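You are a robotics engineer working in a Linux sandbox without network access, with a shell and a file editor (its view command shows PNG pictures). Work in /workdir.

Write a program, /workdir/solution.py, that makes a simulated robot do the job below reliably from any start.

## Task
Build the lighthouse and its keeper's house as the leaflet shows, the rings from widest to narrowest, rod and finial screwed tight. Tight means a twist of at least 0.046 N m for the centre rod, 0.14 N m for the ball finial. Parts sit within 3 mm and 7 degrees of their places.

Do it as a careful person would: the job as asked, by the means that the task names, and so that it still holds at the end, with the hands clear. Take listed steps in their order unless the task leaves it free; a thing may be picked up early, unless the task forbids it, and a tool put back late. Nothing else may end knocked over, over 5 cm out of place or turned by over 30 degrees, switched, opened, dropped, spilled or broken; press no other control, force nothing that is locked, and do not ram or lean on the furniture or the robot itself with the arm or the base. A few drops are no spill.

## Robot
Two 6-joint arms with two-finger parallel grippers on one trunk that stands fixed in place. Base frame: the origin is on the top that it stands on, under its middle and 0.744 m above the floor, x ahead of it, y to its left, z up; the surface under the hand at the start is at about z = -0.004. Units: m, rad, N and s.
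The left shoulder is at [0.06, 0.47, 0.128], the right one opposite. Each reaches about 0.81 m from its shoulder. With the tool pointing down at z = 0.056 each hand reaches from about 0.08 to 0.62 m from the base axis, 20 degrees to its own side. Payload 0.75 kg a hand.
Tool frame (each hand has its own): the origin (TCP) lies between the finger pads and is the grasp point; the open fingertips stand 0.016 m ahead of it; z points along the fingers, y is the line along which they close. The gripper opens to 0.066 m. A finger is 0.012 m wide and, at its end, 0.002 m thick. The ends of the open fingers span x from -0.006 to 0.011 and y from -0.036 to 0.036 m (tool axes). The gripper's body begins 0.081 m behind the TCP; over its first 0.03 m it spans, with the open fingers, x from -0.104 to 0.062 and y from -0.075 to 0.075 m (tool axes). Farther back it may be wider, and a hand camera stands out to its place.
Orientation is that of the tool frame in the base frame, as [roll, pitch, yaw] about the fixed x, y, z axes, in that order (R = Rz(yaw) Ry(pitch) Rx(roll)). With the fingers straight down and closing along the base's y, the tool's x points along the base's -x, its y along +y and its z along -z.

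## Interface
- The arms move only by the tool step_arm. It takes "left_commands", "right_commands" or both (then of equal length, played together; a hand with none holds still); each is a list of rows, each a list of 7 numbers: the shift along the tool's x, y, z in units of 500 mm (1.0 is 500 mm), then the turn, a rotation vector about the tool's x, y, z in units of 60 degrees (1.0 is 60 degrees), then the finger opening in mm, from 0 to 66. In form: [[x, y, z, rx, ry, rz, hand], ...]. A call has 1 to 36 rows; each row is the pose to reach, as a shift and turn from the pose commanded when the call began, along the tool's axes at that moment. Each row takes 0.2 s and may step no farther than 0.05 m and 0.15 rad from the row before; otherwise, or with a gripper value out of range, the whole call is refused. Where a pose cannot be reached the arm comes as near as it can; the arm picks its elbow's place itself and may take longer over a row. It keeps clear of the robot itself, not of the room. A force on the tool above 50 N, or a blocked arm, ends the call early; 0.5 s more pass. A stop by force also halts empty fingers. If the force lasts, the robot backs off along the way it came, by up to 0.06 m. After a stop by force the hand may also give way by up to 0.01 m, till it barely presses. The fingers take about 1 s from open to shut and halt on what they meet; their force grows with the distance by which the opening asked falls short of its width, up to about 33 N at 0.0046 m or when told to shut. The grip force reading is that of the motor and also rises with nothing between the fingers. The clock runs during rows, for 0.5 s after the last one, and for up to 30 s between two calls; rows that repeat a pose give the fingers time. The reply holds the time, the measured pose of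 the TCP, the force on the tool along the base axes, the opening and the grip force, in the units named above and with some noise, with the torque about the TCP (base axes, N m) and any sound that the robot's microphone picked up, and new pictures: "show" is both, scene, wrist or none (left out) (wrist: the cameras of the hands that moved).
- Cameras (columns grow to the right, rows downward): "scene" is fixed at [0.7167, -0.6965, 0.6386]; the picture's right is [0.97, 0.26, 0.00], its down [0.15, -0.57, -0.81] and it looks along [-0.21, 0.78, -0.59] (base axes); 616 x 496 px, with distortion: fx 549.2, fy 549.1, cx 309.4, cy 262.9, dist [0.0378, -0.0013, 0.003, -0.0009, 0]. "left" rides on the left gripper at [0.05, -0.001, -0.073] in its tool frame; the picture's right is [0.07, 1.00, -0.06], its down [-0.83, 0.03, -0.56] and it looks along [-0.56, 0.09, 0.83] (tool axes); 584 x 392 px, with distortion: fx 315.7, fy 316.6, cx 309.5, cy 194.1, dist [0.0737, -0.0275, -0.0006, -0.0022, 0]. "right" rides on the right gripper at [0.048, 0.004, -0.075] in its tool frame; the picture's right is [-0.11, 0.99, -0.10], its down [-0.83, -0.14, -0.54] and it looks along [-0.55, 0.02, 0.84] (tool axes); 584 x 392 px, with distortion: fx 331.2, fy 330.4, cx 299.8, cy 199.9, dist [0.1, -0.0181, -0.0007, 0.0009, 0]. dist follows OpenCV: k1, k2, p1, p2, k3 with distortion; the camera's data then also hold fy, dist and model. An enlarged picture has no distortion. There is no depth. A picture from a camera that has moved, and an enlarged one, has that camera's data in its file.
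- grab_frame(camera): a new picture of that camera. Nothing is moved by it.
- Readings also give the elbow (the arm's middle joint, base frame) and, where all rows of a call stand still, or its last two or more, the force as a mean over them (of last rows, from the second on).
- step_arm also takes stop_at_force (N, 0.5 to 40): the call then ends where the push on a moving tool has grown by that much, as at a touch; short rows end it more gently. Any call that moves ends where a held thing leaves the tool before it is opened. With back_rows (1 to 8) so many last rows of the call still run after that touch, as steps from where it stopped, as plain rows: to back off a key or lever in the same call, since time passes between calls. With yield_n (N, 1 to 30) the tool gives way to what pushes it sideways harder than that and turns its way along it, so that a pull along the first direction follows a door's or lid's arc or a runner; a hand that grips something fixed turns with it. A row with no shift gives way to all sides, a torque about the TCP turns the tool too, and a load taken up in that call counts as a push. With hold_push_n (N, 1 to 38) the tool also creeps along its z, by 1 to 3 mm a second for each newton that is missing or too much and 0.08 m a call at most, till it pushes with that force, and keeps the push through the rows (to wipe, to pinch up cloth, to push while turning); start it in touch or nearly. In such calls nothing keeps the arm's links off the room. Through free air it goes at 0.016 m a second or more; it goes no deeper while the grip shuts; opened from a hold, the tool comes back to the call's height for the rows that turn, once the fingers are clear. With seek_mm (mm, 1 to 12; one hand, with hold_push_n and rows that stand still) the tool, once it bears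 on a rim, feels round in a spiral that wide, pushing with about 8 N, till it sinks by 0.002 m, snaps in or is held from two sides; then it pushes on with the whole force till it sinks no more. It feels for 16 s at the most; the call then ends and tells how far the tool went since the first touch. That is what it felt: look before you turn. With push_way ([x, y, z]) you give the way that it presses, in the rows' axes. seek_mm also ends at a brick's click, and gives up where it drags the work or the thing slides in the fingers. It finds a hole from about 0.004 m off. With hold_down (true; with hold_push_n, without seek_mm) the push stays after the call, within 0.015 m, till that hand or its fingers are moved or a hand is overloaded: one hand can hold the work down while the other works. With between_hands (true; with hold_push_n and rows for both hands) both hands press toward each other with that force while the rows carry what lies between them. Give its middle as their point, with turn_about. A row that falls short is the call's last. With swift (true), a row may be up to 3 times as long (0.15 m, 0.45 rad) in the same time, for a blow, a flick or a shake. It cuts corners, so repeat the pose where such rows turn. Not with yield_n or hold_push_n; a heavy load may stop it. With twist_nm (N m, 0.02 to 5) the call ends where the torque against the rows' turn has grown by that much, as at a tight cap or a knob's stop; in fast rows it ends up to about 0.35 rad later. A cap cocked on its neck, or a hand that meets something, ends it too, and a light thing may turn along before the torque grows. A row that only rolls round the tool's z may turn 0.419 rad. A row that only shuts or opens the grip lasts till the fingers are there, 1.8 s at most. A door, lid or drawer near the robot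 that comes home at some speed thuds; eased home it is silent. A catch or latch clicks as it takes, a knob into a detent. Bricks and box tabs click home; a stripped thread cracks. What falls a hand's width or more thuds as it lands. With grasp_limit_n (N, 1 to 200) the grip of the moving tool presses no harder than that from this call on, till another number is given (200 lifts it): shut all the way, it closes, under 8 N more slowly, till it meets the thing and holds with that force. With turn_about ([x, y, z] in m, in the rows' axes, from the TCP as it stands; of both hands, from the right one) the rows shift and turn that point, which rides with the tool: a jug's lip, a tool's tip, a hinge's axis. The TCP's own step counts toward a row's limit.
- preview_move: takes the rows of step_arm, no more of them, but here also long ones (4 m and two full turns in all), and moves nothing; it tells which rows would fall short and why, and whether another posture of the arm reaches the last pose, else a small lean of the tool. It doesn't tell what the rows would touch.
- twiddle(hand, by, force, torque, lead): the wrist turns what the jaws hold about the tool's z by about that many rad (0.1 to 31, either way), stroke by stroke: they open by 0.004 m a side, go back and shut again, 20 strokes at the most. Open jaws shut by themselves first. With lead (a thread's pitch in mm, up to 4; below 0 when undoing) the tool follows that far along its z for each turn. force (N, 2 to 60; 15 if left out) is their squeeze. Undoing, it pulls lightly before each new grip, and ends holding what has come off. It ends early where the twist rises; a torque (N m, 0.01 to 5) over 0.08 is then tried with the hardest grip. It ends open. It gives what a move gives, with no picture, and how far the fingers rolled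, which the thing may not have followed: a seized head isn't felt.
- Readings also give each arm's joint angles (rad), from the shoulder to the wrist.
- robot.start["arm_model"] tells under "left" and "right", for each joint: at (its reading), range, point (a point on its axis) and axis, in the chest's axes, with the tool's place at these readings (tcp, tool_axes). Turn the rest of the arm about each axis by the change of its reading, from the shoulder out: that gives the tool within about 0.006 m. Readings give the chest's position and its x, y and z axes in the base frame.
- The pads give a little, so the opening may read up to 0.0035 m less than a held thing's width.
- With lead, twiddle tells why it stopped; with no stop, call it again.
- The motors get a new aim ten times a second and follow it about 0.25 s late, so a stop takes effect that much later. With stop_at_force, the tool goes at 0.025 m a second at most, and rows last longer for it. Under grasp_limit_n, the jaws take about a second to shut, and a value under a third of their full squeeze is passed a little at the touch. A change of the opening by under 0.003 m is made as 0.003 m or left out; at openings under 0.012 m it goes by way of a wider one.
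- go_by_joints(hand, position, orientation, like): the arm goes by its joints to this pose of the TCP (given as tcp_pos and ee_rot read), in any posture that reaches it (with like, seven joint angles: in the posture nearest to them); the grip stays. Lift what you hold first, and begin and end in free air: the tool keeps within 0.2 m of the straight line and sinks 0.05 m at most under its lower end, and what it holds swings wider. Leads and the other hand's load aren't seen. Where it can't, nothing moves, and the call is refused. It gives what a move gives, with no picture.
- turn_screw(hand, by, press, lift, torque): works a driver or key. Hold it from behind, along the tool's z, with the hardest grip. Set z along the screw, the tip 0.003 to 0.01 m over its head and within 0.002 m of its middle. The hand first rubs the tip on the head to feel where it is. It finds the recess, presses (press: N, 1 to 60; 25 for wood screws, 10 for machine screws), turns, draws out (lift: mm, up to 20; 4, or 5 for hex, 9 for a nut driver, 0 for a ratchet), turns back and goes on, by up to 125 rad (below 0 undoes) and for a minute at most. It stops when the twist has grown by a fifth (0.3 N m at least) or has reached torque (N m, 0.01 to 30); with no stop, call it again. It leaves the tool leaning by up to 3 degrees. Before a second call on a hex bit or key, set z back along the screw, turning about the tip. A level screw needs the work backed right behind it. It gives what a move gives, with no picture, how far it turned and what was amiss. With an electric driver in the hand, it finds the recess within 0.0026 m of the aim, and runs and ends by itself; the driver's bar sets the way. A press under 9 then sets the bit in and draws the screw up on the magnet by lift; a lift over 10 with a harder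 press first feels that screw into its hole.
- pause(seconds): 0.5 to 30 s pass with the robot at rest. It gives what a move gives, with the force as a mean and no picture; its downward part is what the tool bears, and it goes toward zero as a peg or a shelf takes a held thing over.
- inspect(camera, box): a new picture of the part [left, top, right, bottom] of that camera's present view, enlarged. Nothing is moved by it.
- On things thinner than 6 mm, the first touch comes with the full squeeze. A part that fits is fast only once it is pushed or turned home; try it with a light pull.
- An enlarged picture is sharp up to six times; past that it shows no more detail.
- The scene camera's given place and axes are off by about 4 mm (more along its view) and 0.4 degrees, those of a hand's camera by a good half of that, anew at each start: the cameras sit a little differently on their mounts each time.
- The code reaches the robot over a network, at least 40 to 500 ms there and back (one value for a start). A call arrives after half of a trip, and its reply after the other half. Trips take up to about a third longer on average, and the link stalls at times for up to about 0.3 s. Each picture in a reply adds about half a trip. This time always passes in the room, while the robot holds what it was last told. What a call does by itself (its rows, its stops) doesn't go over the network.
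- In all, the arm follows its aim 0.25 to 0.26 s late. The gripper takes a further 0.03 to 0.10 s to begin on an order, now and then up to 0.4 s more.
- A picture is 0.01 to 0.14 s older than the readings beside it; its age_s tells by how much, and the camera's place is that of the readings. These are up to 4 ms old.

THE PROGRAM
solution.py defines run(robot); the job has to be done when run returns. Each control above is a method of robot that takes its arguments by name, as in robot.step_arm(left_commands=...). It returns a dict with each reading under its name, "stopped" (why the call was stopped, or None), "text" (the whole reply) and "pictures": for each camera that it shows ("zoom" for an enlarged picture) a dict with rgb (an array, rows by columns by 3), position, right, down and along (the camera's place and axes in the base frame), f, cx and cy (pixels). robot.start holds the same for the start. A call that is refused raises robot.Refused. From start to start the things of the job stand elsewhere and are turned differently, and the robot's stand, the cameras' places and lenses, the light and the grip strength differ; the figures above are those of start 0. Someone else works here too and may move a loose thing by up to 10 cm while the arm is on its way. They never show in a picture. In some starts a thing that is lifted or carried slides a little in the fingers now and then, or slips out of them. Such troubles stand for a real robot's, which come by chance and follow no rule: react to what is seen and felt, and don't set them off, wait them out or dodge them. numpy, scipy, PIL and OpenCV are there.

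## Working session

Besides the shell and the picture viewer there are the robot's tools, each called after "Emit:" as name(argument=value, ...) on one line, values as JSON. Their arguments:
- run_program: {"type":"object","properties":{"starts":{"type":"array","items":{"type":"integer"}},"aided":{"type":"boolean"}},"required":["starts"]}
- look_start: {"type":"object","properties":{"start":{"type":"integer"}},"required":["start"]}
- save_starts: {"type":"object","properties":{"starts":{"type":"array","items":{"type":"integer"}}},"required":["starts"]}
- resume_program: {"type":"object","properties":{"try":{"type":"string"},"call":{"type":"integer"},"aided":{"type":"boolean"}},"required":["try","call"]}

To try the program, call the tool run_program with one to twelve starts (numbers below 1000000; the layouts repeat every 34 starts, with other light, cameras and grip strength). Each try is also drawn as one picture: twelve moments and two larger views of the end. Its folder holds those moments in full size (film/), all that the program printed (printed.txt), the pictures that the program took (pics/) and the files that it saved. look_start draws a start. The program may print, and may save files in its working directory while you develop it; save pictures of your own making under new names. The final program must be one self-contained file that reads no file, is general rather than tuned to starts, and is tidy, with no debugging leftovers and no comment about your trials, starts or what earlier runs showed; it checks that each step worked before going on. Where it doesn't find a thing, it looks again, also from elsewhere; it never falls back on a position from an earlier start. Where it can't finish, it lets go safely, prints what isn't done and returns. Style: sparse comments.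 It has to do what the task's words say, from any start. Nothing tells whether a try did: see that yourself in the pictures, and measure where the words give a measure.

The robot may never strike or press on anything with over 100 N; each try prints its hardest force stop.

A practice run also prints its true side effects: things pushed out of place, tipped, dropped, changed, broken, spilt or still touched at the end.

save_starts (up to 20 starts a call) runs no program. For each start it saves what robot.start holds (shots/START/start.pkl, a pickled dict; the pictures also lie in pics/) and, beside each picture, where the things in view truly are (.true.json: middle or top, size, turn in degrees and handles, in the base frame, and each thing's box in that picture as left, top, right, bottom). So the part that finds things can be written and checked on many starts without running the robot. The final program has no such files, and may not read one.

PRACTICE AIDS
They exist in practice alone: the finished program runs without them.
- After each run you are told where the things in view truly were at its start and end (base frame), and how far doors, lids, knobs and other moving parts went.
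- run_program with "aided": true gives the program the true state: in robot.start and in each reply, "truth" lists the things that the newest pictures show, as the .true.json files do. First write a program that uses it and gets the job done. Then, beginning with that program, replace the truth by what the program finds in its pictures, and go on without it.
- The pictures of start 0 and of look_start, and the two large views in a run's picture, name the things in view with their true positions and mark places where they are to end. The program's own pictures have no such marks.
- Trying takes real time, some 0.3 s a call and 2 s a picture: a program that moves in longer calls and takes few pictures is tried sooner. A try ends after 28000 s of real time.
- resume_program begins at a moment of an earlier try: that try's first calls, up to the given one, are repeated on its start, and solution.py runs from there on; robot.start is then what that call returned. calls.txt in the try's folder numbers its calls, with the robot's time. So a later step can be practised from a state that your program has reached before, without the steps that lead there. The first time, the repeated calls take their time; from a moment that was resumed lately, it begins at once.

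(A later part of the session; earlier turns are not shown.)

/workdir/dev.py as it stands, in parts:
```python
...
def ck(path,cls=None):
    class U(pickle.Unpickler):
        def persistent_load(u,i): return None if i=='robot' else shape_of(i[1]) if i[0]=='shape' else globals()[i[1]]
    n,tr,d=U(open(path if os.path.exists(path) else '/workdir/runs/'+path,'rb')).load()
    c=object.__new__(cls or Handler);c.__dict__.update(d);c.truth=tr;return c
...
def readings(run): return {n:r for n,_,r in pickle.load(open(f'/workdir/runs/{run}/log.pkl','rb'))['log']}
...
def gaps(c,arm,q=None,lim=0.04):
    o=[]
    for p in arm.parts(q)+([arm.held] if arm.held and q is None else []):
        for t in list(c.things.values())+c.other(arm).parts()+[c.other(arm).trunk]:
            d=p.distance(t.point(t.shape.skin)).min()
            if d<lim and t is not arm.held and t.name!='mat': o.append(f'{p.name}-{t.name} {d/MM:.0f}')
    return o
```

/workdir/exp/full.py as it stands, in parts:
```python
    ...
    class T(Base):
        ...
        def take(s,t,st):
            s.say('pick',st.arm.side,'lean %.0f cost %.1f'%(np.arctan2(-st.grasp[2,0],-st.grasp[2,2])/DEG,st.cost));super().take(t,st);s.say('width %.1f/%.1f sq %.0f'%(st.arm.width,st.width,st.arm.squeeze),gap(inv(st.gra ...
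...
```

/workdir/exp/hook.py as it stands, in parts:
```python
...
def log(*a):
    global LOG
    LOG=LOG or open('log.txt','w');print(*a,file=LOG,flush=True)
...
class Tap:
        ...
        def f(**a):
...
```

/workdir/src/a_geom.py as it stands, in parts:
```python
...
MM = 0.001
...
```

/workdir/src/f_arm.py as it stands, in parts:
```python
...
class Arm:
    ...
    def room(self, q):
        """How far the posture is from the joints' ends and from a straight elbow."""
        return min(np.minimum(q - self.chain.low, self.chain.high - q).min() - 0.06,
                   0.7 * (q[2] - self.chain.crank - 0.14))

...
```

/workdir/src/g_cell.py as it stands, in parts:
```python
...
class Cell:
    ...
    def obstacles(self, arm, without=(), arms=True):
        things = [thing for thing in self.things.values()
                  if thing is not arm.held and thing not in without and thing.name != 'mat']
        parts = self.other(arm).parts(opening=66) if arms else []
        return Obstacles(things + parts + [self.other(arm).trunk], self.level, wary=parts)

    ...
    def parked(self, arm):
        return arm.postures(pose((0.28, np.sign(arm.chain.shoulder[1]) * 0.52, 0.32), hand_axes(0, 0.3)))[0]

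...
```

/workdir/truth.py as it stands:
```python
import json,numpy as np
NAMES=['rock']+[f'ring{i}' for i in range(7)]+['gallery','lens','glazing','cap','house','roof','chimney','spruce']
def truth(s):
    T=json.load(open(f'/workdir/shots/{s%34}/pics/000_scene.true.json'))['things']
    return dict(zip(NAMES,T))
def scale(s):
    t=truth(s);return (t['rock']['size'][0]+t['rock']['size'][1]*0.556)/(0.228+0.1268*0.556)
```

```bash
cd /workdir; cat src/j_hand.py; cat exp/hook.py exp/full.py; cat lg.sh st.sh py; cat dev.py
```

```text
SQUEEZE = {'spruce': 25, 'house': 30, 'roof': 30, 'chimney': 25, 'rod': 200, 'glazing': 12}


class Lost(Setback):
    """Things are not where they were thought to be."""

    def __init__(self, *names):
        super().__init__('lost sight of the ' + ' and the '.join(names))
        self.names = list(names)


class Handler(Finder):
    """Picks parts up and puts them down by sight."""

    def calibrate(self, arm):
        """Learn the arm's faults by looking at its own fingers and, from several sides, at the rock."""
        rock, seen = self.things['rock'], 0
        self.park(self.other(arm))
        for distance, heading, lean in ((0.3, 0, 5), (0.26, 45, 10), (0.22, -45, 10), (0.2, 20, 35), (0.17, -15, 20),
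                                        (0.36, 25, 15), (0.36, -25, 15), (0.27, 0, 30)):
            q = self.vantage(arm, self.obstacles(arm), rock.T[:3, 3], distance, heading * DEG, lean * DEG)
            if q is not None and seen < 3:
                arm.opening = 66.0 if seen % 2 == 0 else 40.0
                self.travel(arm, q)
                view = self.overview(arm.camera)
                seen += bool(self.study(arm.camera, view, rock))
                self.study(arm.camera, view, self.fingers(arm))
                self.study_all(arm.camera, view, [thing for thing in self.things.values() if thing is not rock])
        self.look(self.scene, [self.fingers(arm)], apply(arm.T, np.array(box((-15, 15), (-45, 45), (-25, 16))) * MM))

    def fingers(self, arm):
        return Thing(f'{arm.side} fingers', finger_shape(round(arm.width, 1)), pose(), Scale(MM), arm)

    def witness(self, arm, things, points):
        """Bring an idle hand to where its camera sees the points across the scene camera's line of sight."""
        middle, obstacles, options = points.mean(0), self.obstacles(arm), []
        for distance, heading, lean in itertools.product((0.3, 0.24, 0.38), (0, -25, 25, -50, 50), (25, 10, 40)):
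            q = self.vantage(arm, obstacles, middle, distance, heading * DEG, lean * DEG)
            if q is not None:
                T = arm.true_pose(q) @ arm.camera.value
                across = np.sin(angle(T[:3, 3] - middle, self.scene.T[:3, 3] - middle))
                blocks = np.any([part.hides(self.scene.T[:3, 3], points, 10) for part in arm.parts(q, 66)], 0).mean()
                worth = 2 * self.sight(arm.camera, points, things, T) + min(across, 0.8) - blocks
                options.append((worth - 0.05 * arm.strain(q) - 0.004 * len(options), q))
        if options:
            arm.opening = 66.0
            self.travel(arm, max(options, key=lambda option: option[0])[1])

    def take(self, thing, stance):
        arm = stance.arm
        self.park(self.other(arm))
        arm.opening = stance.opening
        self.travel(arm, stance.path[-1])
        self.belief.loosen(thing, spread((2, 2, 0), (0, 0, 2)))
        for by in (0.01, 0, 0, 0):
            if not self.look(arm.camera, [thing]):
                self.mistaken += [(thing.name, thing.T)] if by else []
                raise Lost(thing.name)
            self.handled.add(thing.name)
            goal = backed_off(thing.T @ stance.grasp, by)
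            q = arm.near(goal)
            least = min(stance.room, 0.006) - 0.004
            if q is None or self.obstacles(arm, [thing]).room(arm, q, stance.opening, fingers=0.005) < least:
                raise Setback(f'no room to take the {thing.name}')
            if norm(gap(arm.T, goal)[:3]) < 1.3 * MM:
                break
            arm.glide(goal, 0.006)
        if thing.name == 'rod' and norm((thing.T - self.things['rests'].T)[:2, 3]) < 0.02:
            self.put_rests()
        arm.grip(0.0, SQUEEZE.get(thing.name, 18))
        if not -4.5 < arm.width - stance.width < 2:
            raise Lost(thing.name)
        held = inv(arm.T) @ thing.T
        pinched = apply(held, apply(stance.grasp, (1.4 * MM, 0, 6 * MM)) * EZ)
        self.belief.hang(thing, arm, spread((1, 0.5, 1), (2, 3, 2)), arm.T @ shifted(held, -pinched[1] * EY))
        arm.held, arm.stance = thing, stance

    def lift(self, arm):
        lifted = shifted(arm.T, 0.03 * EZ)
        arm.glide(lifted if arm.line(lifted) else backed_off(arm.T, 0.02), 0.008)
        self.check_hold(arm)

    def check_hold(self, arm):
        self.belief.loosen(arm.held, spread((1, 0, 1), (0.5, 2, 0.5)))
        if arm.empty or not (self.look(arm.camera, [arm.held]) or self.look(self.scene, [arm.held])):
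            raise Lost(arm.held.name)

    def carry(self, arm, berth):
        """Bring the held part over a berth, as it now sits in the hand; gives the stance."""
        for _ in range(3):
            sits = arm.held.value
            stance = berth.best(arm, Hold(arm.held.name, inv(sits), arm.width + 1))
            if stance is None:
                raise Setback(f'the {arm.held.name} sits badly in the hand')
            self.travel(arm, stance.path[-1])
            self.check_hold(arm)
            if angle(sits[:3, 2], arm.held.value[:3, 2]) < 4 * DEG and norm((sits - arm.held.value)[:3, 3]) < 6 * MM:
                break
        return stance

    def tool_for(self, arm, target):
        """The nearest tool pose at which the held part is at the target."""
        held = arm.held.T
        if arm.held.name in SQUARE:
            R = min((target[:3, :3] @ rz(a) for a in (0, np.pi)), key=lambda R: norm(R - held[:3, :3]))
        else:
            R = swing(held[:3, 2], target[:3, 2]) @ held[:3, :3]
        return pose(target[:3, 3], R) @ inv(arm.held.value)

    def let_go(self, arm, stance, base, T, sigma):
        thing, arm.held = arm.held, None
        self.belief.hang(thing, base, sigma, T)
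        arm.grip((stance or arm.stance).opening)
        if stance:
            arm.glide(arm.true_pose(stance.path[-1]))

    def set_down(self, arm, berth):
        thing, stance = arm.held, self.carry(arm, berth)
        arm.glide(self.tool_for(arm, shifted(berth.T, 0.008 * EZ)))
        self.regard([thing], thing.point(thing.shape.corners))
        for depth in (0.002, 0.006, 0.01):
            goal = self.tool_for(arm, shifted(berth.T, -depth * EZ))
            arm.glide(goal, 0.003, learn=0)
            if (arm.T - goal)[2, 3] > 2 * MM:
                break
        self.let_go(arm, stance, self.table, thing.T, spread((2, 2, 1), 2))
        if not self.regard([thing], thing.point(thing.shape.corners)):
            raise Lost(thing.name)

    def put_back(self, arm):
        """Leave the held part where it was taken, by sight if that can be done."""
        stance = arm.stance
        try:
            self.set_down(arm, Berth(self, arm.held, stance.site, 0.01, spares=(12,)))
        except Setback:
            if arm.held is None or arm.empty:
                raise
            self.travel(arm, stance.path[-1])
            arm.glide(shifted(arm.true_pose(stance.path[0]), 3 * MM * EZ), 0.004, learn=0)
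            self.let_go(arm, stance, self.table, stance.site, spread((5, 5, 1), (2, 2, 6)))


import pickle, time, traceback, sys, os, types
np.set_printoptions(precision=1,suppress=True,linewidth=200)
LOG=None
def log(*a):
    global LOG
    LOG=LOG or open('log.txt','w');print(*a,file=LOG,flush=True)
TRUE={'rock base':'rock','gallery':'gallery','beacon lens':'lens','lamp glazing':'glazing','tower roof':'cap','keeper house':'house','house roof':'roof','chimney':'chimney','toy spruce':'spruce'}
class Tap:
    def __init__(s,robot): s.r=robot;s.start=robot.start;s.Refused=robot.Refused;s.log=[];s.truth={};s.n=0;s.clock=0;s.cell=None;s.eat(robot.start)
    def eat(s,r):
        for t in r.get('truth') or []:
            n=TRUE.get(t['name'])
            if t['name']=='tower ring' and s.cell: n=min(RINGS,key=lambda m:abs(2*shape_of(m).corners[:,0].max()*s.cell.scale.value-t['size'][0]))
            if n: s.truth[n]=t
    def __getattr__(s,k):
        def f(**a):
            r=getattr(s.r,k)(**a);s.n+=1;s.eat(r);s.clock=r.get('clock',s.clock)
            if k not in('inspect','grab_frame'):
                s.last=r
                s.log.append((s.n,k,{x:y for x,y in r.items() if x not in('pictures','truth','text')}))
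                extra=[l for l in r['text'].split('\n') if l.strip() and not l.startswith(('left_','right_','chest','clock'))]
                extra=[l for l in extra if 'joints allow' not in l and not l.startswith(('stops so far','stopped in'))]
                if r['stopped'] or extra: log(f'!   [{s.n} {k}]',r['stopped'] or '',' / '.join(extra)[:300])
            return r
        return f
def hooked(Base):
    class Dev(Base):
        def __init__(s,robot,ck=None):
            tap=Tap(robot)
            if ck:
                class U(pickle.Unpickler):
                    def persistent_load(u,i): return tap if i=='robot' else shape_of(i[1]) if i[0]=='shape' else globals()[i[1]]
                tap.n,tap.truth,d=U(open(ck,'rb')).load();s.handled=set();s.mistaken=[];s.__dict__.update(d)
                for a in s.arms: a.__dict__.setdefault('adrift',False);a.__dict__.setdefault('stance',None);a.trunk=Thing('trunk',TRUNK,pose(a.chain.shoulder),Scale(MM))
            else: super().__init__(tap)
            tap.cell=s;s.view=None;s.t0=time.time()
        def save(s):
            s.flush();shapes={id(t.shape):n for n,t in s.things.items()}
            class P(pickle.Pickler):
                def persistent_id(p,o):
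                    if o is s.robot: return 'robot'
                    if id(o) in shapes: return ('shape',shapes[id(o)])
                    if isinstance(o,type) and globals().get(o.__name__) is o: return ('class',o.__name__)
            with open(f'ck{s.robot.n}.pkl','wb') as f: P(f).dump((s.robot.n,s.robot.truth,s.__dict__))
        def say(s,*a): log(f'#{s.robot.n} t{s.robot.clock:.0f} r{time.time()-s.t0:.0f}',*a)
        def flush(s):
            if s.view is not None: cv2.imwrite(s.file,s.im[...,::-1],[1,85])
            s.view=s.im=None
        def snap(s,camera,box):
            s.flush();s.view=v=super().snap(camera,box);s.im=v.rgb.copy();s.file=f'L{s.robot.n:04d}{camera.name[0]}.jpg';return v
        def err(s,t):
            tr=s.robot.truth.get(t.name)
            if tr is None: return ''
            c=t.shape.corners;top=max([c[:,2].max()]+[z+h for _,z,h in t.shape.wires])
            return f"err{(t.point((c.min(0)+(*c.max(0)[:2],top))/2)-tr['centre'])/MM} tilt {angle(t.T[:3,2],EZ)/DEG:.1f}/{tr.get('tilt',0)}"
        def study(s,camera,view,thing,*a,**k):
            global track
            t0=track;got=[]
            def track(*a): got.append(t0(*a));return got[-1]
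            view.T=camera.T;before=thing.at(thing.T)
            try: ok=super().study(camera,view,thing,*a,**k)
            finally: track=t0
            if not got: return ok
            f=ok or got[0]
            if view is s.view:
                oth=view.in_front(before,s.screens(camera),20)
                for t,col,sp in((before,(255,255,0),14),(f.thing,(0,255,0) if ok else (255,0,255),7)):
                    for u in view.outline(t,oth,sp)[1]: cv2.circle(s.im,(int(u[0]),int(u[1])),0 if sp>9 else 1,col,-1)
            if f.count: log(f'   {s.robot.n}{camera.name[0]} {thing.name:8s}{"" if ok else " NO"}{"" if f is got[0] else " MOVED"} sh{f.share:.2f} n{f.count} su{f.surprise:.0f} d{gap(before.T,f.thing.T)/spread(1,1)}',s.err(thing))
            return ok
        def finish(s):
            s.flush();pickle.dump(dict(log=s.robot.log),open('log.pkl','wb'))
    return Dev
def resumed(robot,Base):
    import glob
    want=[l.split() for l in open('/workdir/resume.txt') if l.strip()]
    me=os.getcwd().split('start')[-1].split('_')[0]
    ck=[w[0] for w in want if w[0].split('start')[-1].split('/')[0].split('_')[0]==me] if robot.start['clock']>0 else []
    return hooked(Base)(robot,'/workdir/runs/'+ck[-1] if ck else None)
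def traced(Base):
    class T(Base):
        def step(s,n):
            s.save();s.say('STEP',n);super().step(n);t=s.things[n];r=s.things['rock'];tr=s.robot.truth.get('rock',{})
            s.say('DONE',n,s.offset(t)/MM,'rock',r.T[:2,3]/MM,'%.1f'%(yaw_of(r.T)/DEG))
        def take(s,t,st):
            s.say('pick',st.arm.side,'lean %.0f cost %.1f'%(np.arctan2(-st.grasp[2,0],-st.grasp[2,2])/DEG,st.cost));super().take(t,st);s.say('width %.1f/%.1f sq %.0f'%(st.arm.width,st.width,st.arm.squeeze),gap(inv(st.grasp),t.value)/spread(1,1))
        def watch(s,t,P,*a):
            super().watch(t,P,*a);r=s.things['rock']
            log('   ',s.robot.n,sys._getframe(1).f_code.co_name,s.offset(t)/MM,'tilt %.1f'%(angle(t.T[:3,2],s.seat(t.name)[:3,2])/DEG),'rock',r.T[:2,3]/MM,'%.1f'%(yaw_of(r.T)/DEG),t.parent.force if isinstance(t.parent,Arm) else '')
        def let_go(s,arm,st,*a): s.say('let go drop %.0f'%(st.drop/MM if st else -1));super().let_go(arm,st,*a)
        def note(s,e): s.say('SETBACK',e,'<',' '.join(f.name for f in traceback.extract_tb(e.__traceback__)[2:]));super().note(e)
        def panorama(s,cam,*a):
            v=super().panorama(cam,*a);s.flush()
            if 'mat' not in s.things:
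                me=os.getcwd().split('start')[-1];cv2.imwrite(f'/workdir/pano/{me}.png',v.rgb[...,::-1])
                pickle.dump(dict(f=v.f,cx=v.centre[0],cy=v.centre[1],T=v.T,start=s.robot.start),open(f'/workdir/pano/{me}.pkl','wb'))
            else: cv2.imwrite(f'P{s.robot.n:04d}.jpg',v.rgb[...,::-1])
            return v
        def survey(s,cam,v,names):
            m=super().survey(cam,v,names);s.say('survey',cam.name,len(names),'missing',m);return m
    return T
class Turner(Turner):
    def __init__(s,c,t):
        super().__init__(c,t);c.save();c.say('TURNER',s.arm.side,len(s.grasps)*6,'lean %.0f'%(angle(s.grasps[0][:3,2],-EZ)/DEG),'brace',s.brace and s.brace.arm.force)
    def sweep(s,g,*a):
        super().sweep(g,*a);r=s.cell.robot.last;A=s.arm
        if len(g)>2: s.tz=r[A.side+'_ft_torque'][2]
    def stroke(s,sq):
        t=super().stroke(sq);s.cell.say('stroke',sq,'tz %.2f'%s.tz);return t
def run(robot):
    c=resumed(robot,traced(Builder))
    try:
        c.build()
        for a in c.arms: c.park(a)
        c.say('FINISHED')
    except Exception: log(traceback.format_exc())
    c.save();c.finish()
#!/bin/bash
# lg.sh run [pattern] [n]
grep -v '^   [0-9]' runs/$1*/log.txt | grep -E "${2:-.}" | tail -${3:-40} | cut -c1-190
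#!/bin/bash
# strokes of a run, one line each
grep -v '^   [0-9]' runs/$1/log.txt | grep -E 'stroke|TURNER|SETB|^!|STEP (rod|fin)|DONE (rod|fin)' | awk '/^    [0-9]+ stroke/{a=$0;sub(/^ +[0-9]+ stroke/,"",a);next}{print $0 a;a=""}' | cut -c1-130
#!/bin/bash
cd /workdir; PYTHONPATH=/workdir:$PYTHONPATH exec python3 "$@"
import glob,json,pickle,sys,os,time
for _f in sorted(glob.glob('/workdir/src/[a-y]_*.py')): exec(compile(open(_f).read(),_f,'exec'))
from truth import truth,NAMES,scale as tscale
from PIL import Image
np.set_printoptions(precision=2,suppress=True,linewidth=220)
def kscale(s): return tscale(s)*0.9625*MM
def load(f):
    p=json.load(open(f[:-4]+'.json'));p['rgb']=np.array(Image.open(f).convert('RGB'));return p
def sheet(ims,out,cols):
    w=max(i.shape[1] for i in ims);h=max(i.shape[0] for i in ims)
    W=np.zeros((h*((len(ims)+cols-1)//cols),w*min(cols,len(ims)),3),np.uint8)
    for k,i in enumerate(ims): W[(k//cols)*h:(k//cols)*h+i.shape[0],(k%cols)*w:(k%cols)*w+i.shape[1]]=i
    Image.fromarray(W).save(out)
def logpics(run):
    L=pickle.load(open(run+'/log.pkl','rb'));files=sorted(glob.glob(run+'/pics/*zoom.png'));k=0
    for e in L:
        if 'zoom' in e['r']['pictures']: e['file']=files[k];k+=1
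    return L
def meas(r,h): return pose(r[h+'_tcp_pos'],Rotation.from_euler('xyz',r[h+'_ee_rot']).as_matrix())
def start(s): return pickle.load(open(f'/workdir/shots/{s}/start.pkl','rb'))
def chain(h,s=4): st=start(s);return Chain(st['arm_model'][h],np.array(st['chest position']))
def pano(s):
    d=pickle.load(open(f'/workdir/pano/{s}.pkl','rb'));d['rgb']=np.array(Image.open(f'/workdir/pano/{s}.png').convert('RGB'))
    return View(d,d['T']),d
NEW=['rock']+RINGS+['gallery','lens','glazing','cap','house','roof','chimney','spruce']
def tru(s): return dict(zip(NEW,truth(s).values()))
def draw(view,things,others=(),im=None):
    im=view.rgb.copy() if im is None else im
    for t in [t for t in things if t.name!="rests"]:
        for u in view.outline(t,view.in_front(t,others,0),3)[1]: cv2.circle(im,(int(u[0]),int(u[1])),0 if im.shape[1]<700 else 1,(255,0,255),-1)
    return im
def ck(path,cls=None):
    class U(pickle.Unpickler):
        def persistent_load(u,i): return None if i=='robot' else shape_of(i[1]) if i[0]=='shape' else globals()[i[1]]
    n,tr,d=U(open(path if os.path.exists(path) else '/workdir/runs/'+path,'rb')).load()
    c=object.__new__(cls or Handler);c.__dict__.update(d);c.truth=tr;return c
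def topview(c,extra=(),k=700):
    im=np.full((int(.85*k),int(1.4*k),3),255,np.uint8)
    for t in sorted(list(c.things.values())+list(extra),key=lambda t:t.name!='mat'):
        for h in t.shape.hulls:
            X=t.point(h.points);uv=np.c_[(X[:,1]+.7)*k,X[:,0]*k].astype(np.int32)
            cv2.polylines(im,[cv2.convexHull(uv)],True,(200,0,0) if t in extra else (0,0,0),1)
        if t not in extra: cv2.putText(im,t.name[:3]+t.name[-1],(int((t.T[1,3]+.7)*k)-12,int(t.T[0,3]*k)),0,.33,(0,0,255))
    for a in c.arms: cv2.circle(im,(int((a.chain.shoulder[1]+.7)*k),int(.06*k)),int(.6*k),(0,200,0))
    return im
def last(run,cls=None): return ck(max(glob.glob(f'/workdir/runs/{run}/ck*.pkl'),key=lambda f:int(f.split('/ck')[-1][:-4])),cls or Builder)
def leanof(T): return np.arctan2(-T[2,0],-T[2,2])/DEG
def why(c,b,arm,hold):
    opts=[(*o,g) for g in map(hold.grasp,hold.turns) for o in b.paths(arm,b.T@g)]
    if not opts: return 'reach'
    best=None
    for st,path,g in opts:
        op=min(hold.width+b.spares[-1],66)
        G=np.array([[b.obstacles[arm].gap_to(p) for p in arm.parts(q,op)] for q in path])+(0.005,0,-.004,-.004)
        if best is None or G.min()>best[0]: best=(G.min(),'fpFU'[G.min(0).argmin()],st)
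    s=b.best(arm,hold)
    return f'OK{s.cost:.1f}' if s else f'{best[1]}{best[0]/MM:.0f}(s{best[2]:.0f})'
def explain(c,name,mc=9):
    t=c.things[name];src=Berth(c,t,t.T);tg=c.berth(t)
    print(name,t.T[:3,3]/MM,'tilt %.0f'%(angle(t.T[:3,2],EZ)/DEG),'->',tg.T[:3,3]/MM)
    for h in holds_for(t,src.lying):
        r=[why(c,b,a,h) for a in c.arms for b in(src,tg)]
        if -45<leanof(h.T)<75 and h.cost<mc: print('  lean %.0f w%.0f c%.1f'%(leanof(h.T),h.width,h.cost),'L',*r[:2],'R',*r[2:])
def shot(run,n,c):
    "the zoom picture of call n with the camera where checkpoint c puts it"
    d='/workdir/runs/'+run;Ls=sorted(glob.glob(d+'/L*.jpg'));k=[int(f[-9:-5]) for f in Ls].index(n);side=Ls[k][-5]
    p=load(sorted(glob.glob(d+'/pics/*zoom.png'),key=lambda f:int(f.split('/')[-1].split('_')[0]))[k])
    r=[r for m,_,r in pickle.load(open(d+'/log.pkl','rb'))['log'] if m<n][-1]
    for a in c.arms: a.take(r)
    cam={'s':c.scene,'l':c.arms[0].camera,'r':c.arms[1].camera}[side]
    return View(p,cam.T),cam
def readings(run): return {n:r for n,_,r in pickle.load(open(f'/workdir/runs/{run}/log.pkl','rb'))['log']}
def before(run,n): return ck(max([f for f in glob.glob(f'/workdir/runs/{run}/ck*.pkl') if int(f.split('/ck')[-1][:-4])<=n],key=lambda f:int(f.split('/ck')[-1][:-4])),Builder)
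def gaps(c,arm,q=None,lim=0.04):
    o=[]
    for p in arm.parts(q)+([arm.held] if arm.held and q is None else []):
        for t in list(c.things.values())+c.other(arm).parts()+[c.other(arm).trunk]:
            d=p.distance(t.point(t.shape.skin)).min()
            if d<lim and t is not arm.held and t.name!='mat': o.append(f'{p.name}-{t.name} {d/MM:.0f}')
    return o
```

```bash
cd /workdir; for s in 114 117 120; do ./lg.sh 027_start$s 'STEP (spruce|rod|ring 1|gallery|finial)|TURNER|FINISHED' | cut -c1-80; done; ./st.sh 027_start114 | tail -32
```

```text
#4 t6 r4 STEP spruce
#301 t412 r512 STEP rod
#345 t524 r679 TURNER left 324 lean 0 brace [-2.9 -4.  17.1]
#493 t966 r2588 STEP ring 1
#735 t1440 r3245 STEP gallery
#864 t1669 r3559 STEP finial
#906 t1759 r3812 TURNER left 186 lean 20 brace [-4.6 -8.  15.3]
#1074 t2273 r9106 FINISHED
#4 t6 r4 STEP spruce
#256 t427 r485 STEP rod
#310 t555 r670 TURNER left 150 lean 40 brace [-7.6 -3.3 18.7]
#476 t1044 r2559 STEP ring 1
#489 t1090 r2602 STEP ring 1
#740 t1572 r3303 STEP gallery
#915 t1888 r3851 STEP finial
#963 t1999 r4172 TURNER left 150 lean 50 brace [-10.4  -4.4  17.8]
#1105 t2470 r9011 STEP finial
#1121 t2521 r9229 TURNER left 156 lean 40 brace [-5.9 -3.7 18.6]
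#1156 t2632 r10678 FINISHED
#4 t8 r5 STEP spruce
#275 t436 r519 STEP rod
#343 t587 r741 TURNER left 174 lean 50 brace [-13.3  -9.9  12.8]
#536 t1158 r3293 STEP ring 1
#780 t1664 r4053 STEP gallery
#913 t1930 r4613 STEP finial
#962 t2047 r4912 TURNER left 168 lean 60 brace [-6.9 -6.1 16.4]
#1094 t2438 r8401 STEP finial
#1109 t2489 r8580 STEP finial
#1124 t2537 r8754 TURNER left 168 lean 50 brace [ 3.7  1.7 18. ]
#1170 t2668 r10467 FINISHED
#455 t855 r2072 stroke 8 tz 0.10 [-0.1 -0.   0.6] tilt 0.2 rock [451.6  80.8] 117.6 
#466 t888 r2227 stroke 8 tz 0.11 [0.  0.1 0.3] tilt 0.2 rock [451.3  80.9] 117.7 
#477 t921 r2380 stroke 8 tz 0.11 [0.  0.2 0.1] tilt 0.3 rock [451.1  81. ] 117.8 
#488 t953 r2536 stroke 200 tz 0.20 [ 0.1  0.2 -0.1] tilt 0.3 rock [450.8  81.3] 117.8 
#493 t966 r2588 DONE rod [-0. -0.  0.] rock [451.1  80.6] 117.8
!   [538 step_arm]  heard: thud
#864 t1669 r3559 STEP finial
#906 t1759 r3812 TURNER left 186 lean 20 brace [-4.6 -8.  15.3]
#913 t1781 r4037 stroke 8 tz 0.23 [0.  0.2 6.4] tilt 0.6 rock [447.3  79.7] 118.3 
#920 t1802 r4278 stroke 8 tz 0.20 [0.2 0.1 6.1] tilt 0.6 rock [447.6  79.2] 118.2 
#927 t1824 r4496 stroke 8 tz -0.03 [0.3 0.1 5.7] tilt 0.7 rock [447.4  79.3] 118.0 
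#934 t1846 r4690 stroke 8 tz 0.18 [0.3 0.  5.2] tilt 0.9 rock [447.   79.3] 118.0 
#941 t1867 r4876 stroke 8 tz 0.20 [ 0.4 -0.2  4.7] tilt 0.9 rock [447.   79.1] 117.9 
#948 t1888 r5052 stroke 8 tz 0.18 [ 0.4 -0.2  4.2] tilt 1.0 rock [446.7  79.1] 117.9 
#955 t1909 r5216 stroke 8 tz 0.21 [ 0.4 -0.1  3.8] tilt 1.2 rock [446.6  79. ] 117.8 
#962 t1931 r5369 stroke 8 tz 0.15 [ 0.4 -0.1  3.3] tilt 1.3 rock [446.7  79. ] 117.6 
#969 t1953 r5545 stroke 8 tz 0.21 [ 0.4 -0.1  2.8] tilt 1.3 rock [446.7  79.1] 117.5 
#976 t1974 r5755 stroke 8 tz 0.23 [ 0.4 -0.1  2.3] tilt 1.5 rock [446.5  79.2] 117.4 
#983 t1996 r5968 stroke 8 tz 0.21 [ 0.4 -0.1  1.9] tilt 1.8 rock [446.2  79.3] 117.2 
#990 t2018 r6169 stroke 8 tz 0.12 [ 0.4 -0.1  1.5] tilt 2.1 rock [446.4  79.3] 117.2 
#997 t2039 r6366 stroke 8 tz 0.20 [ 0.4 -0.1  1. ] tilt 2.3 rock [446.3  79.2] 117.0 
#1004 t2061 r6544 stroke 8 tz 0.17 [ 0.3 -0.2  0.5] tilt 2.5 rock [446.5  79. ] 117.1 
#1011 t2082 r6791 stroke 8 tz 0.30 [ 0.4 -0.1  0.1] tilt 2.4 rock [446.1  79.2] 117.2 
#1018 t2103 r7092 stroke 8 tz 0.25 [ 0.4  0.  -0.1] tilt 2.6 rock [446.2  79. ] 116.9 
#1025 t2124 r7397 stroke 8 tz 0.04 [ 0.2  0.1 -0.4] tilt 2.7 rock [446.3  78.9] 116.9 
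#1032 t2146 r7672 stroke 8 tz 0.24 [ 0.2  0.2 -0.5] tilt 2.9 rock [446.2  79.1] 116.8 
#1039 t2167 r7962 stroke 8 tz 0.24 [ 0.1  0.3 -0.7] tilt 2.7 rock [446.2  79.1] 116.8 
#1046 t2189 r8245 stroke 8 tz 0.24 [ 0.1  0.5 -0.9] tilt 2.7 rock [446.5  79.4] 117.1 
#1053 t2210 r8542 stroke 8 tz 0.25 [ 0.   0.6 -0.9] tilt 2.5 rock [446.3  79.4] 117.1 
#1060 t2230 r8787 stroke 200 tz 0.57 [-0.1  0.6 -1.1] tilt 2.5 rock [446.9  79.5] 117.5 
#1067 t2250 r9029 stroke 200 tz 0.50 [-0.2  0.6 -1.2] tilt 2.6 rock [447.   79.8] 117.9 
#1072 t2259 r9098 DONE finial [-0.  0.  0.] rock [446.9  80.6] 118.5
```

```bash
cd /workdir; grep -l twist_nm exp/* old/* old/*/* 2>/dev/null; grep -n twist_nm exp/*.py | cut -c1-220 | head; ls runs | tr '\n' ' ' | cut -c1-1500; cat resume.txt | tail -3; cat ed.py; df -h . | tail -1
```

```text
003_start2 004_start2 005_start2 006_start34 006_start38 006_start41 006_start46 007_start34 007_start38 007_start46 008_start38 008_start41 009_start7 010_start7 011_start7 012_start7 013_start13 013_start7 014_start69 014_start72 014_start76 014_start77 014_start80 014_start90 015_start69 016_start68 016_start72 017_start68 017_start72 017_start73 018_start68 019_start68 020_start68 020_start73 021_start68 022_start68 022_start69 022_start72 023_start72 024_start72 025_start72 026_start102 026_start103 026_start104 026_start105 026_start106 026_start107 026_start108 026_start109 026_start110 026_start111 026_start112 026_start113 027_start114 027_start115 027_start116 027_start117 027_start118 027_start119 027_start120 027_start121 
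018_start68/ck123.pkl
022_start72/ck256.pkl
024_start72/ck541.pkl
def sub(p,*pairs):
    s=open(p).read()
    for a,b in zip(pairs[::2],pairs[1::2]):
        assert s.count(a)==1,(p,a,s.count(a))
        s=s.replace(a,b)
    open(p,'w').write(s)
/dev/vda        252G  6.1G   76G   8% /
```

```bash
cd /workdir; ./st.sh 027_start117 | tail -36 | cut -c1-150; grep -h -i 'twist\|torque' runs/*/log.txt runs/*/printed.txt 2>/dev/null | sort | uniq -c | sort -rn | head -8 | cut -c1-250
```

```text
#471 t1034 r2522 stroke 200 tz 0.41 [ 0.6  0.2 -0.2] tilt 0.8 rock [441.1  -0. ] 99.2 
#476 t1044 r2559 DONE rod [-0.  0.  0.] rock [441.1   0.1] 99.3
!   [486 step_arm] stopped in row 6 (right hand): the held thing left the tool; the commanded pose is now the measured one 
#486 t1081 r2596 SETBACK the right arm was stopped on its way < step lift glide follow send
#487 t1084 r2598 SETBACK lost sight of the ring 1 < 
#777 t1647 r3403 SETBACK no clear way for the left arm < step take take travel
#915 t1888 r3851 STEP finial
#963 t1999 r4172 TURNER left 150 lean 50 brace [-10.4  -4.4  17.8]
#970 t2022 r4404 stroke 8 tz 0.32 [ 0.1 -0.1  5.4] tilt 0.7 rock [440.3  -0.1] 99.0 
#977 t2046 r4642 stroke 8 tz 0.35 [ 0.1 -0.   5. ] tilt 0.6 rock [440.4   0.3] 99.0 
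#985 t2070 r4861 stroke 8 tz 0.36 [0.  0.  4.7] tilt 0.6 rock [440.2   0.3] 99.1 
#992 t2094 r5055 stroke 8 tz 0.27 [-0.1  0.1  4.3] tilt 0.7 rock [440.    0.5] 99.2 
#999 t2117 r5230 stroke 8 tz 0.26 [-0.2  0.1  3.9] tilt 0.5 rock [440.    0.4] 99.2 
#1006 t2141 r5401 stroke 8 tz 0.25 [-0.2  0.1  3.5] tilt 0.6 rock [439.9   0.6] 99.3 
#1013 t2164 r5603 stroke 8 tz 0.32 [-0.2  0.1  2.9] tilt 0.5 rock [439.9   0.6] 99.4 
#1020 t2187 r5828 stroke 8 tz 0.29 [-0.2  0.1  2.4] tilt 0.5 rock [439.9   0.7] 99.5 
#1027 t2210 r6047 stroke 8 tz 0.36 [-0.3  0.2  2. ] tilt 0.8 rock [440.    0.7] 99.6 
#1034 t2233 r6268 stroke 8 tz 0.28 [-0.3  0.2  1.6] tilt 0.8 rock [440.    0.8] 99.6 
#1041 t2256 r6474 stroke 8 tz 0.29 [-0.3  0.3  1.2] tilt 0.7 rock [439.7   0.9] 99.7 
#1048 t2279 r6693 stroke 8 tz 0.33 [-0.3  0.2  0.8] tilt 0.6 rock [439.8   0.8] 99.7 
#1055 t2302 r6898 stroke 8 tz 0.29 [-0.4  0.3  0.3] tilt 0.6 rock [439.8   0.9] 99.8 
#1062 t2326 r7121 stroke 8 tz 0.38 [-0.3  0.3 -0.1] tilt 0.5 rock [439.7   1. ] 99.9 
#1069 t2349 r7401 stroke 8 tz 0.42 [-0.4  0.3 -0.2] tilt 0.4 rock [439.8   1.2] 99.8 
#1076 t2372 r7722 stroke 8 tz 0.33 [-0.4  0.5 -0.4] tilt 0.4 rock [438.9   1.9] 100.2 
#1083 t2395 r8016 stroke 8 tz 0.36 [-0.6  0.6 -0.4] tilt 0.4 rock [437.1   4.3] 100.8 
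#1090 t2418 r8325 stroke 8 tz 0.33 [-0.6  0.7 -0.5] tilt 0.6 rock [436.1   5.6] 101.1 
#1097 t2441 r8674 stroke 200 tz 0.54 [-0.7  0.8 -0.4] tilt 0.7 rock [436.    5.4] 101.4 
!   [1102 step_arm] stopped in row 32 (left hand): the held thing left the tool; the commanded pose is now the measured one 
#1102 t2462 r8932 SETBACK the left arm was stopped on its way < step screw stroke stroke sweep sweep follow send
#1105 t2470 r9011 STEP finial
#1121 t2521 r9229 TURNER left 156 lean 40 brace [-5.9 -3.7 18.6]
#1128 t2542 r9504 stroke 8 tz 0.30 [ 0.2 -0.3 -0.3] tilt 0.4 rock [429.3   8. ] 100.6 
#1135 t2566 r9882 stroke 8 tz 0.35 [ 0.1 -0.2 -0.2] tilt 0.3 rock [429.5   8.9] 100.5 
#1142 t2587 r10231 stroke 200 tz 0.47 [-0.  -0.1 -0.3] tilt 0.6 rock [430.1   9.2] 100.4 
#1149 t2609 r10569 stroke 200 tz 0.46 [-0.1 -0.1 -0.4] tilt 0.8 rock [430.1   9.2] 100.5 
#1154 t2619 r10670 DONE finial [ 0. -0.  0.] rock [429.    6.6] 101.3
      1 right_ft_torque: [0.01, 0.36, -0.03]
      1 right_ft_torque: [-0.08, 0.07, -0.02]
      1 right_ft_torque: [-0.08, -0.08, 0.01]
      1 right_ft_torque: [-0.08, -0.05, -0.03]
      1 right_ft_torque: [-0.06, -0.07, -0.03]
      1 left_ft_torque: [0.3, 0.28, 0.05]
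      1 left_ft_torque: [0.14, 0.36, 0.06]
      1 left_ft_torque: [0.14, 0.36, 0.03]
```

```bash
cd /workdir; for s in 114 115 116 117 118 119 120 121; do echo == $s; ./lg.sh 027_start$s 'SETBACK' 12 | cut -c1-150; done
cat > /tmp/a.py <<'E'
from dev import *
for run in ('027_start115','027_start117','027_start119'):
    n=[int(l.split()[0][1:]) for l in open(f'runs/{run}/log.txt') if 'no clear way' in l][0]
    cks=sorted(int(f.split('/ck')[-1][:-4]) for f in glob.glob(f'runs/{run}/ck*.pkl'))
    nxt=[k for k in cks if k>=n][0]
    c=ck(f'{run}/ck{nxt}.pkl',Builder);R=readings(run);r=R[max(k for k in R if k<=n)]
    for a in c.arms: a.take(r)
    print(run,n,nxt)
    for a in c.arms: print(a.side,a.q,a.T[:3,3]/MM,a.width,gaps(c,a), 'room',c.obstacles(a).room(a,a.q,a.width)/MM,c.obstacles(a).room(a,a.q,66)/MM)
E
./py /tmp/a.py
```

```text
== 114
#232 t322 r390 SETBACK the chimney does not go on < step fit thread
== 115
#139 t245 r285 SETBACK no clear way for the left arm < step take take park travel
#721 t1616 r3554 SETBACK lost sight of the finial < step take take
#736 t1643 r3577 SETBACK lost sight of the finial < step take take
#816 t1759 r3903 SETBACK the finial does not go on < step fit thread
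#914 t1912 r4374 SETBACK the finial does not go on < step fit thread
#1005 t2054 r4864 SETBACK the finial does not go on < step fit thread
#1124 t2218 r5630 SETBACK the finial does not go on < step fit thread
#1222 t2372 r6274 SETBACK the finial does not go on < step fit thread
#1344 t2531 r6960 SETBACK the finial does not go on < step fit thread
#1464 t2724 r7857 SETBACK the finial does not go on < step fit thread
#1491 t2783 r7946 SETBACK the finial sits badly in the hand < step fit carry
== 116
#532 t1088 r2758 SETBACK the right arm was stopped on its way < step fit carry travel follow send
#533 t1092 r2761 SETBACK lost sight of the ring 3 < 
#953 t1860 r4934 SETBACK the finial has moved out of reach < step screw stroke stroke sweep sweep
#1085 t2215 r8092 SETBACK the left arm was stopped on its way < step screw stroke stroke sweep sweep follow send
#1129 t2341 r9382 SETBACK the left arm was stopped on its way < step screw stroke stroke sweep sweep follow send
#1155 t2425 r9979 SETBACK the left arm was stopped on its way < step screw stroke stroke sweep sweep follow send
#1181 t2508 r10501 SETBACK the left arm was stopped on its way < step screw stroke stroke sweep sweep follow send
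#1207 t2593 r11165 SETBACK the left arm was stopped on its way < step screw stroke stroke sweep sweep follow send
#1233 t2679 r11753 SETBACK the left arm was stopped on its way < step screw stroke stroke sweep sweep follow send
#1270 t2804 r12670 SETBACK the left arm was stopped on its way < step screw stroke stroke sweep sweep follow send
#1307 t2930 r13534 SETBACK the left arm was stopped on its way < step screw stroke stroke sweep sweep follow send
#1333 t3019 r14124 SETBACK the left arm was stopped on its way < step screw stroke stroke sweep sweep follow send
== 117
#75 t158 r175 SETBACK lost sight of the house < step take take
#486 t1081 r2596 SETBACK the right arm was stopped on its way < step lift glide follow send
#487 t1084 r2598 SETBACK lost sight of the ring 1 < 
#777 t1647 r3403 SETBACK no clear way for the left arm < step take take travel
#1102 t2462 r8932 SETBACK the left arm was stopped on its way < step screw stroke stroke sweep sweep follow send
== 118
#532 t983 r3329 SETBACK lost sight of the ring 2 < step take take
#976 t1782 r5774 SETBACK the finial has moved out of reach < step screw stroke stroke sweep sweep
#1089 t2061 r8261 SETBACK the finial has moved out of reach < step screw stroke stroke sweep sweep
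#1106 t2109 r8455 SETBACK the finial has moved out of reach < step screw stroke stroke sweep sweep
#1155 t2232 r9592 SETBACK the finial has moved out of reach < step screw stroke stroke sweep sweep
#1170 t2276 r9783 SETBACK the finial has moved out of reach < step screw __init__ __init__ sweep sweep
== 119
#460 t864 r2093 SETBACK no clear way for the left arm < step fit carry travel
#1001 t1980 r6544 SETBACK the left arm was stopped on its way < step screw stroke stroke sweep sweep follow send
#1042 t2092 r7414 SETBACK the left arm was stopped on its way < step screw stroke stroke sweep sweep follow send
== 120
#1092 t2430 r8363 SETBACK the finial has moved out of reach < step screw stroke stroke sweep sweep
#1107 t2482 r8546 SETBACK the finial has moved out of reach < step screw __init__ __init__ sweep sweep
== 121
#680 t1436 r3931 SETBACK the ring 5 sits badly in the hand < step fit carry
027_start115 139 139
left [ 0.79  0.48  1.37  0.32  0.92 -0.82] [411.59  40.69 106.4 ] 47.5 ['left fingers-house 25'] room 25.467196187880887 27.69617121942781
right [ 0.87  0.49  0.89  0.05  1.64 -0.52] [372.36 -77.88 225.55] 65.9 [] room 31.000000000000004 31.000000000000004
027_start117 777 779
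left [ 0.9  -0.38  1.77 -0.02  1.07  0.12] [291.29 198.39 332.31] 65.9 [] room 31.000000000000004 31.000000000000004
right [-0.41 -0.59  1.84  0.19  1.6  -0.34] [ 283.   -520.44  319.82] 59.7 [] room 31.000000000000004 31.000000000000004
027_start119 460 475
left [ 0.7   0.03  2.29 -0.17  1.31  2.66] [233.92 368.86  46.92] 48.699999999999996 ['left fingers-ring 2 11', 'left palm-glazing 37'] room 10.659757521621472 10.85732468703024
right [-0.32 -0.55  1.79  0.12  1.63 -0.29] [ 279.48 -519.62  319.11] 59.4 [] room 31.000000000000004 31.000000000000004
```

```bash
cd /workdir; cat > /tmp/a.py <<'E'
from dev import *
def at(run,n,k):
    c=ck(f'{run}/ck{k}.pkl',Builder);R=readings(run);r=R[max(j for j in R if j<=n)]
    for a in c.arms: a.take(r)
    return c,R
c,R=at('027_start115',137,139)
for n in range(128,141):
    if n in R: print(n,np.array(R[n]['left_tcp_pos'])/MM,R[n]['left_width'],np.array(R[n]['right_tcp_pos'])/MM)
a=c.arms[0];g=c.parked(a)
for s in (0,.02,.05,.1,.2,.3,.5): q=a.q+(g-a.q)*s;print(s,gaps(c,a,q),c.obstacles(a).room(a,q,a.width)/MM)
c,R=at('027_start117',777,779)
print([ (k,t.T[:3,3].round(3)) for k,t in c.things.items() if k in('lens','leaflet','rock')])
E
./py /tmp/a.py; grep -n -B12 'no clear way' runs/027_start115/log.txt | cut -c1-150;  grep -n -B4 -A4 'no clear way' runs/027_start117/log.txt | cut -c1-150; grep -n -B5 -A3 'no clear way' runs/027_start119/log.txt | cut -c1-150; ls runs/027_start11[579]/ck*  | sed 's/runs.027_start//' | tr '\n' ' '
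```

```text
128 [418.4  29.   47.8] 0.0385 [384.9 -72.5 222.3]
129 [418.4  28.9  47.7] 0.0385 [384.9 -72.5 222.3]
132 [418.5  28.8  47.6] 0.0385 [384.9 -72.5 222.3]
135 [418.7  29.2  47.5] 0.0475 [384.9 -72.5 222.3]
136 [418.3  41.7 106.9] 0.0475 [384.9 -72.5 222.3]
140 [419.3  42.2 122.5] 0.0475 [384.9 -72.5 222.3]
0 ['left fingers-house 25'] 25.467196187880887
0.02 ['left fingers-house 36'] 31.000000000000004
0.05 [] 31.000000000000004
0.1 ['left palm-right palm 33'] 21.44732486279065
0.2 [] 31.000000000000004
0.3 [] 31.000000000000004
0.5 [] 31.000000000000004
[('rock', array([ 0.44, -0.  ,  0.  ])), ('leaflet', array([ 0.3 ,  0.03, -0.01])), ('lens', array([0.56, 0.06, 0.  ]))]
198-   137s house    sh0.98 n210 su2 d[-1.  -1.1 -0.8 -0.1 -0.6  0.2] err[-8.1 -8.6 -0.8] tilt 0.5/0
199-   137s rock     sh0.97 n120 su3 d[0.6 1.2 0.  0.2 0.1 0.3] err[-7.9 -7.5 -0. ] tilt 0.1/0
200-   138r house    sh0.96 n439 su4 d[-0.3 -0.5 -0.7 -0.1  0.7 -0. ] err[-7.7 -7.9  0.2] tilt 0.2/0
201-   138r rock     sh1.00 n79 su1 d[ 0.1  0.   0.1  0.  -0.1 -0. ] err[-7.9 -7.5 -0. ] tilt 0.1/0
202-   138r spruce   sh0.97 n32 su1 d[ 0.  -0.2  0.   0.1  0.   0. ] err[-7.7 -8.8 -0.2] tilt 0.1/0
203-   139l house    sh0.99 n188 su2 d[-0.2 -0.3 -0.6  0.2  0.1  0.1] err[-7.7 -7.9  0.4] tilt 0.1/0
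204-   139l rock     sh0.99 n140 su3 d[-0.   0.4  0.5 -0.   0.2 -0. ] err[-7.9 -7.6  0.2] tilt 0.1/0
205-   139l spruce   sh0.99 n113 su3 d[ 0.2 -0.3 -0.  -0.3 -0.1  0. ] err[-7.7 -8.8  0. ] tilt 0.1/0
206-    139 sits [-0.4  0.6 -0.7] tilt 0.2 rock [395.3  55.8] 98.3 
207-#139 t245 r284 DONE house [-0.  0. -0.] rock [395.3  55.8] 98.3
208-#139 t245 r284 STEP roof
209-#139 t245 r284 pick right lean 30 cost 1.4
210:#139 t245 r285 SETBACK no clear way for the left arm < step take take park travel
1072-    776 sits [ 0.3  0.  -0.8] tilt 0.9 rock [440.8  -0.1] 99.4 
1073-#776 t1637 r3394 DONE gallery [-0. -0.  0.] rock [440.8  -0.1] 99.4
1074-#776 t1637 r3394 STEP lens
1075-#776 t1637 r3394 pick left lean 42 cost 0.9
1076:#777 t1647 r3403 SETBACK no clear way for the left arm < step take take travel
1077-#779 t1657 r3408 STEP lens
1078-#779 t1657 r3409 pick left lean 30 cost 1.0
1079-   783l lens     sh0.99 n123 su2 d[-0.1  0.9  2.7 -0.4  0.3  0.2] err[ 3.7 14.6  5.2] tilt 1.1/0
1080-   785l lens     sh0.92 n200 su1 d[-0.4  0.   0.5  0.1  0.1  0. ] err[ 3.5 14.7  5.3] tilt 1.3/0
682-   453l ring 2   sh0.96 n169 su3 d[-2.  -3.  -2.  -0.5  0.1 -0. ] err[-6.5  2.5  2.1] tilt 0.4/0
683-   455l ring 2   sh0.96 n214 su0 d[ 0.1  0.  -0.2  0.  -0.   0.1] err[-6.5  2.5  2. ] tilt 0.4/0
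684-   457l ring 2   sh0.93 n231 su1 d[ 0.3 -0.1  0.1  0.1  0.   0.2] err[-6.4  2.5  2. ] tilt 0.4/0
685-#458 t862 r2089 width 48.7/50.0 sq 16 [-0.2 -0.1 -0.7  0.2  0.  -0.1]
686-   460l ring 2   sh0.95 n219 su0 d[-0.2  0.2 -0.  -0.5 -0.1  0. ] err[-7.   2.4  1.7] tilt 1.0/0
687:#460 t864 r2093 SETBACK no clear way for the left arm < step fit carry travel
688-   464l ring 2   sh0.95 n224 su0 d[-0.1  0.1 -0.  -0.1  0.2 -0. ] err[-6.8  2.9  1.8] tilt 0.4/1
689-   466s ring 2   sh0.94 n110 su2 d[ 0.6  0.7 -0.5  0.4 -0.2  0.1] err[-6.   3.4  1.3] tilt 0.2/1
690-   467l ring 2   sh0.94 n232 su0 d[ 0.  -0.1  0.  -0.1 -0.  -0. ] err[-6.   3.4  1.3] tilt 0.2/1
115/ck1021.pkl 115/ck1138.pkl 115/ck1236.pkl 115/ck1358.pkl 115/ck139.pkl 115/ck141.pkl 115/ck1478.pkl 115/ck1491.pkl 115/ck188.pkl 115/ck236.pkl 115/ck280.pkl 115/ck385.pkl 115/ck4.pkl 115/ck411.pkl 115/ck438.pkl 115/ck467.pkl 115/ck496.pkl 115/ck524.pkl 115/ck553.pkl 115/ck582.pkl 115/ck620.pkl 115/ck653.pkl 115/ck682.pkl 115/ck718.pkl 115/ck723.pkl 115/ck738.pkl 115/ck833.pkl 115/ck927.pkl 115/ck96.pkl 117/ck1105.pkl 117/ck1121.pkl 117/ck1156.pkl 117/ck153.pkl 117/ck202.pkl 117/ck256.pkl 117/ck310.pkl 117/ck4.pkl 117/ck476.pkl 117/ck489.pkl 117/ck528.pkl 117/ck565.pkl 117/ck594.pkl 117/ck626.pkl 117/ck670.pkl 117/ck707.pkl 117/ck72.pkl 117/ck740.pkl 117/ck77.pkl 117/ck776.pkl 117/ck779.pkl 117/ck856.pkl 117/ck885.pkl 117/ck915.pkl 117/ck963.pkl 119/ck1004.pkl 119/ck1021.pkl 119/ck1045.pkl 119/ck1062.pkl 119/ck1120.pkl 119/ck143.pkl 119/ck201.pkl 119/ck239.pkl 119/ck292.pkl 119/ck4.pkl 119/ck413.pkl 119/ck449.pkl 119/ck475.pkl 119/ck508.pkl 119/ck546.pkl 119/ck584.pkl 119/ck613.pkl 119/ck643.pkl 119/ck675.pkl 119/ck728.pkl 119/ck759.pkl 119/ck789.pkl 119/ck819.pkl 119/ck868.pkl 119/ck88.pkl 
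```

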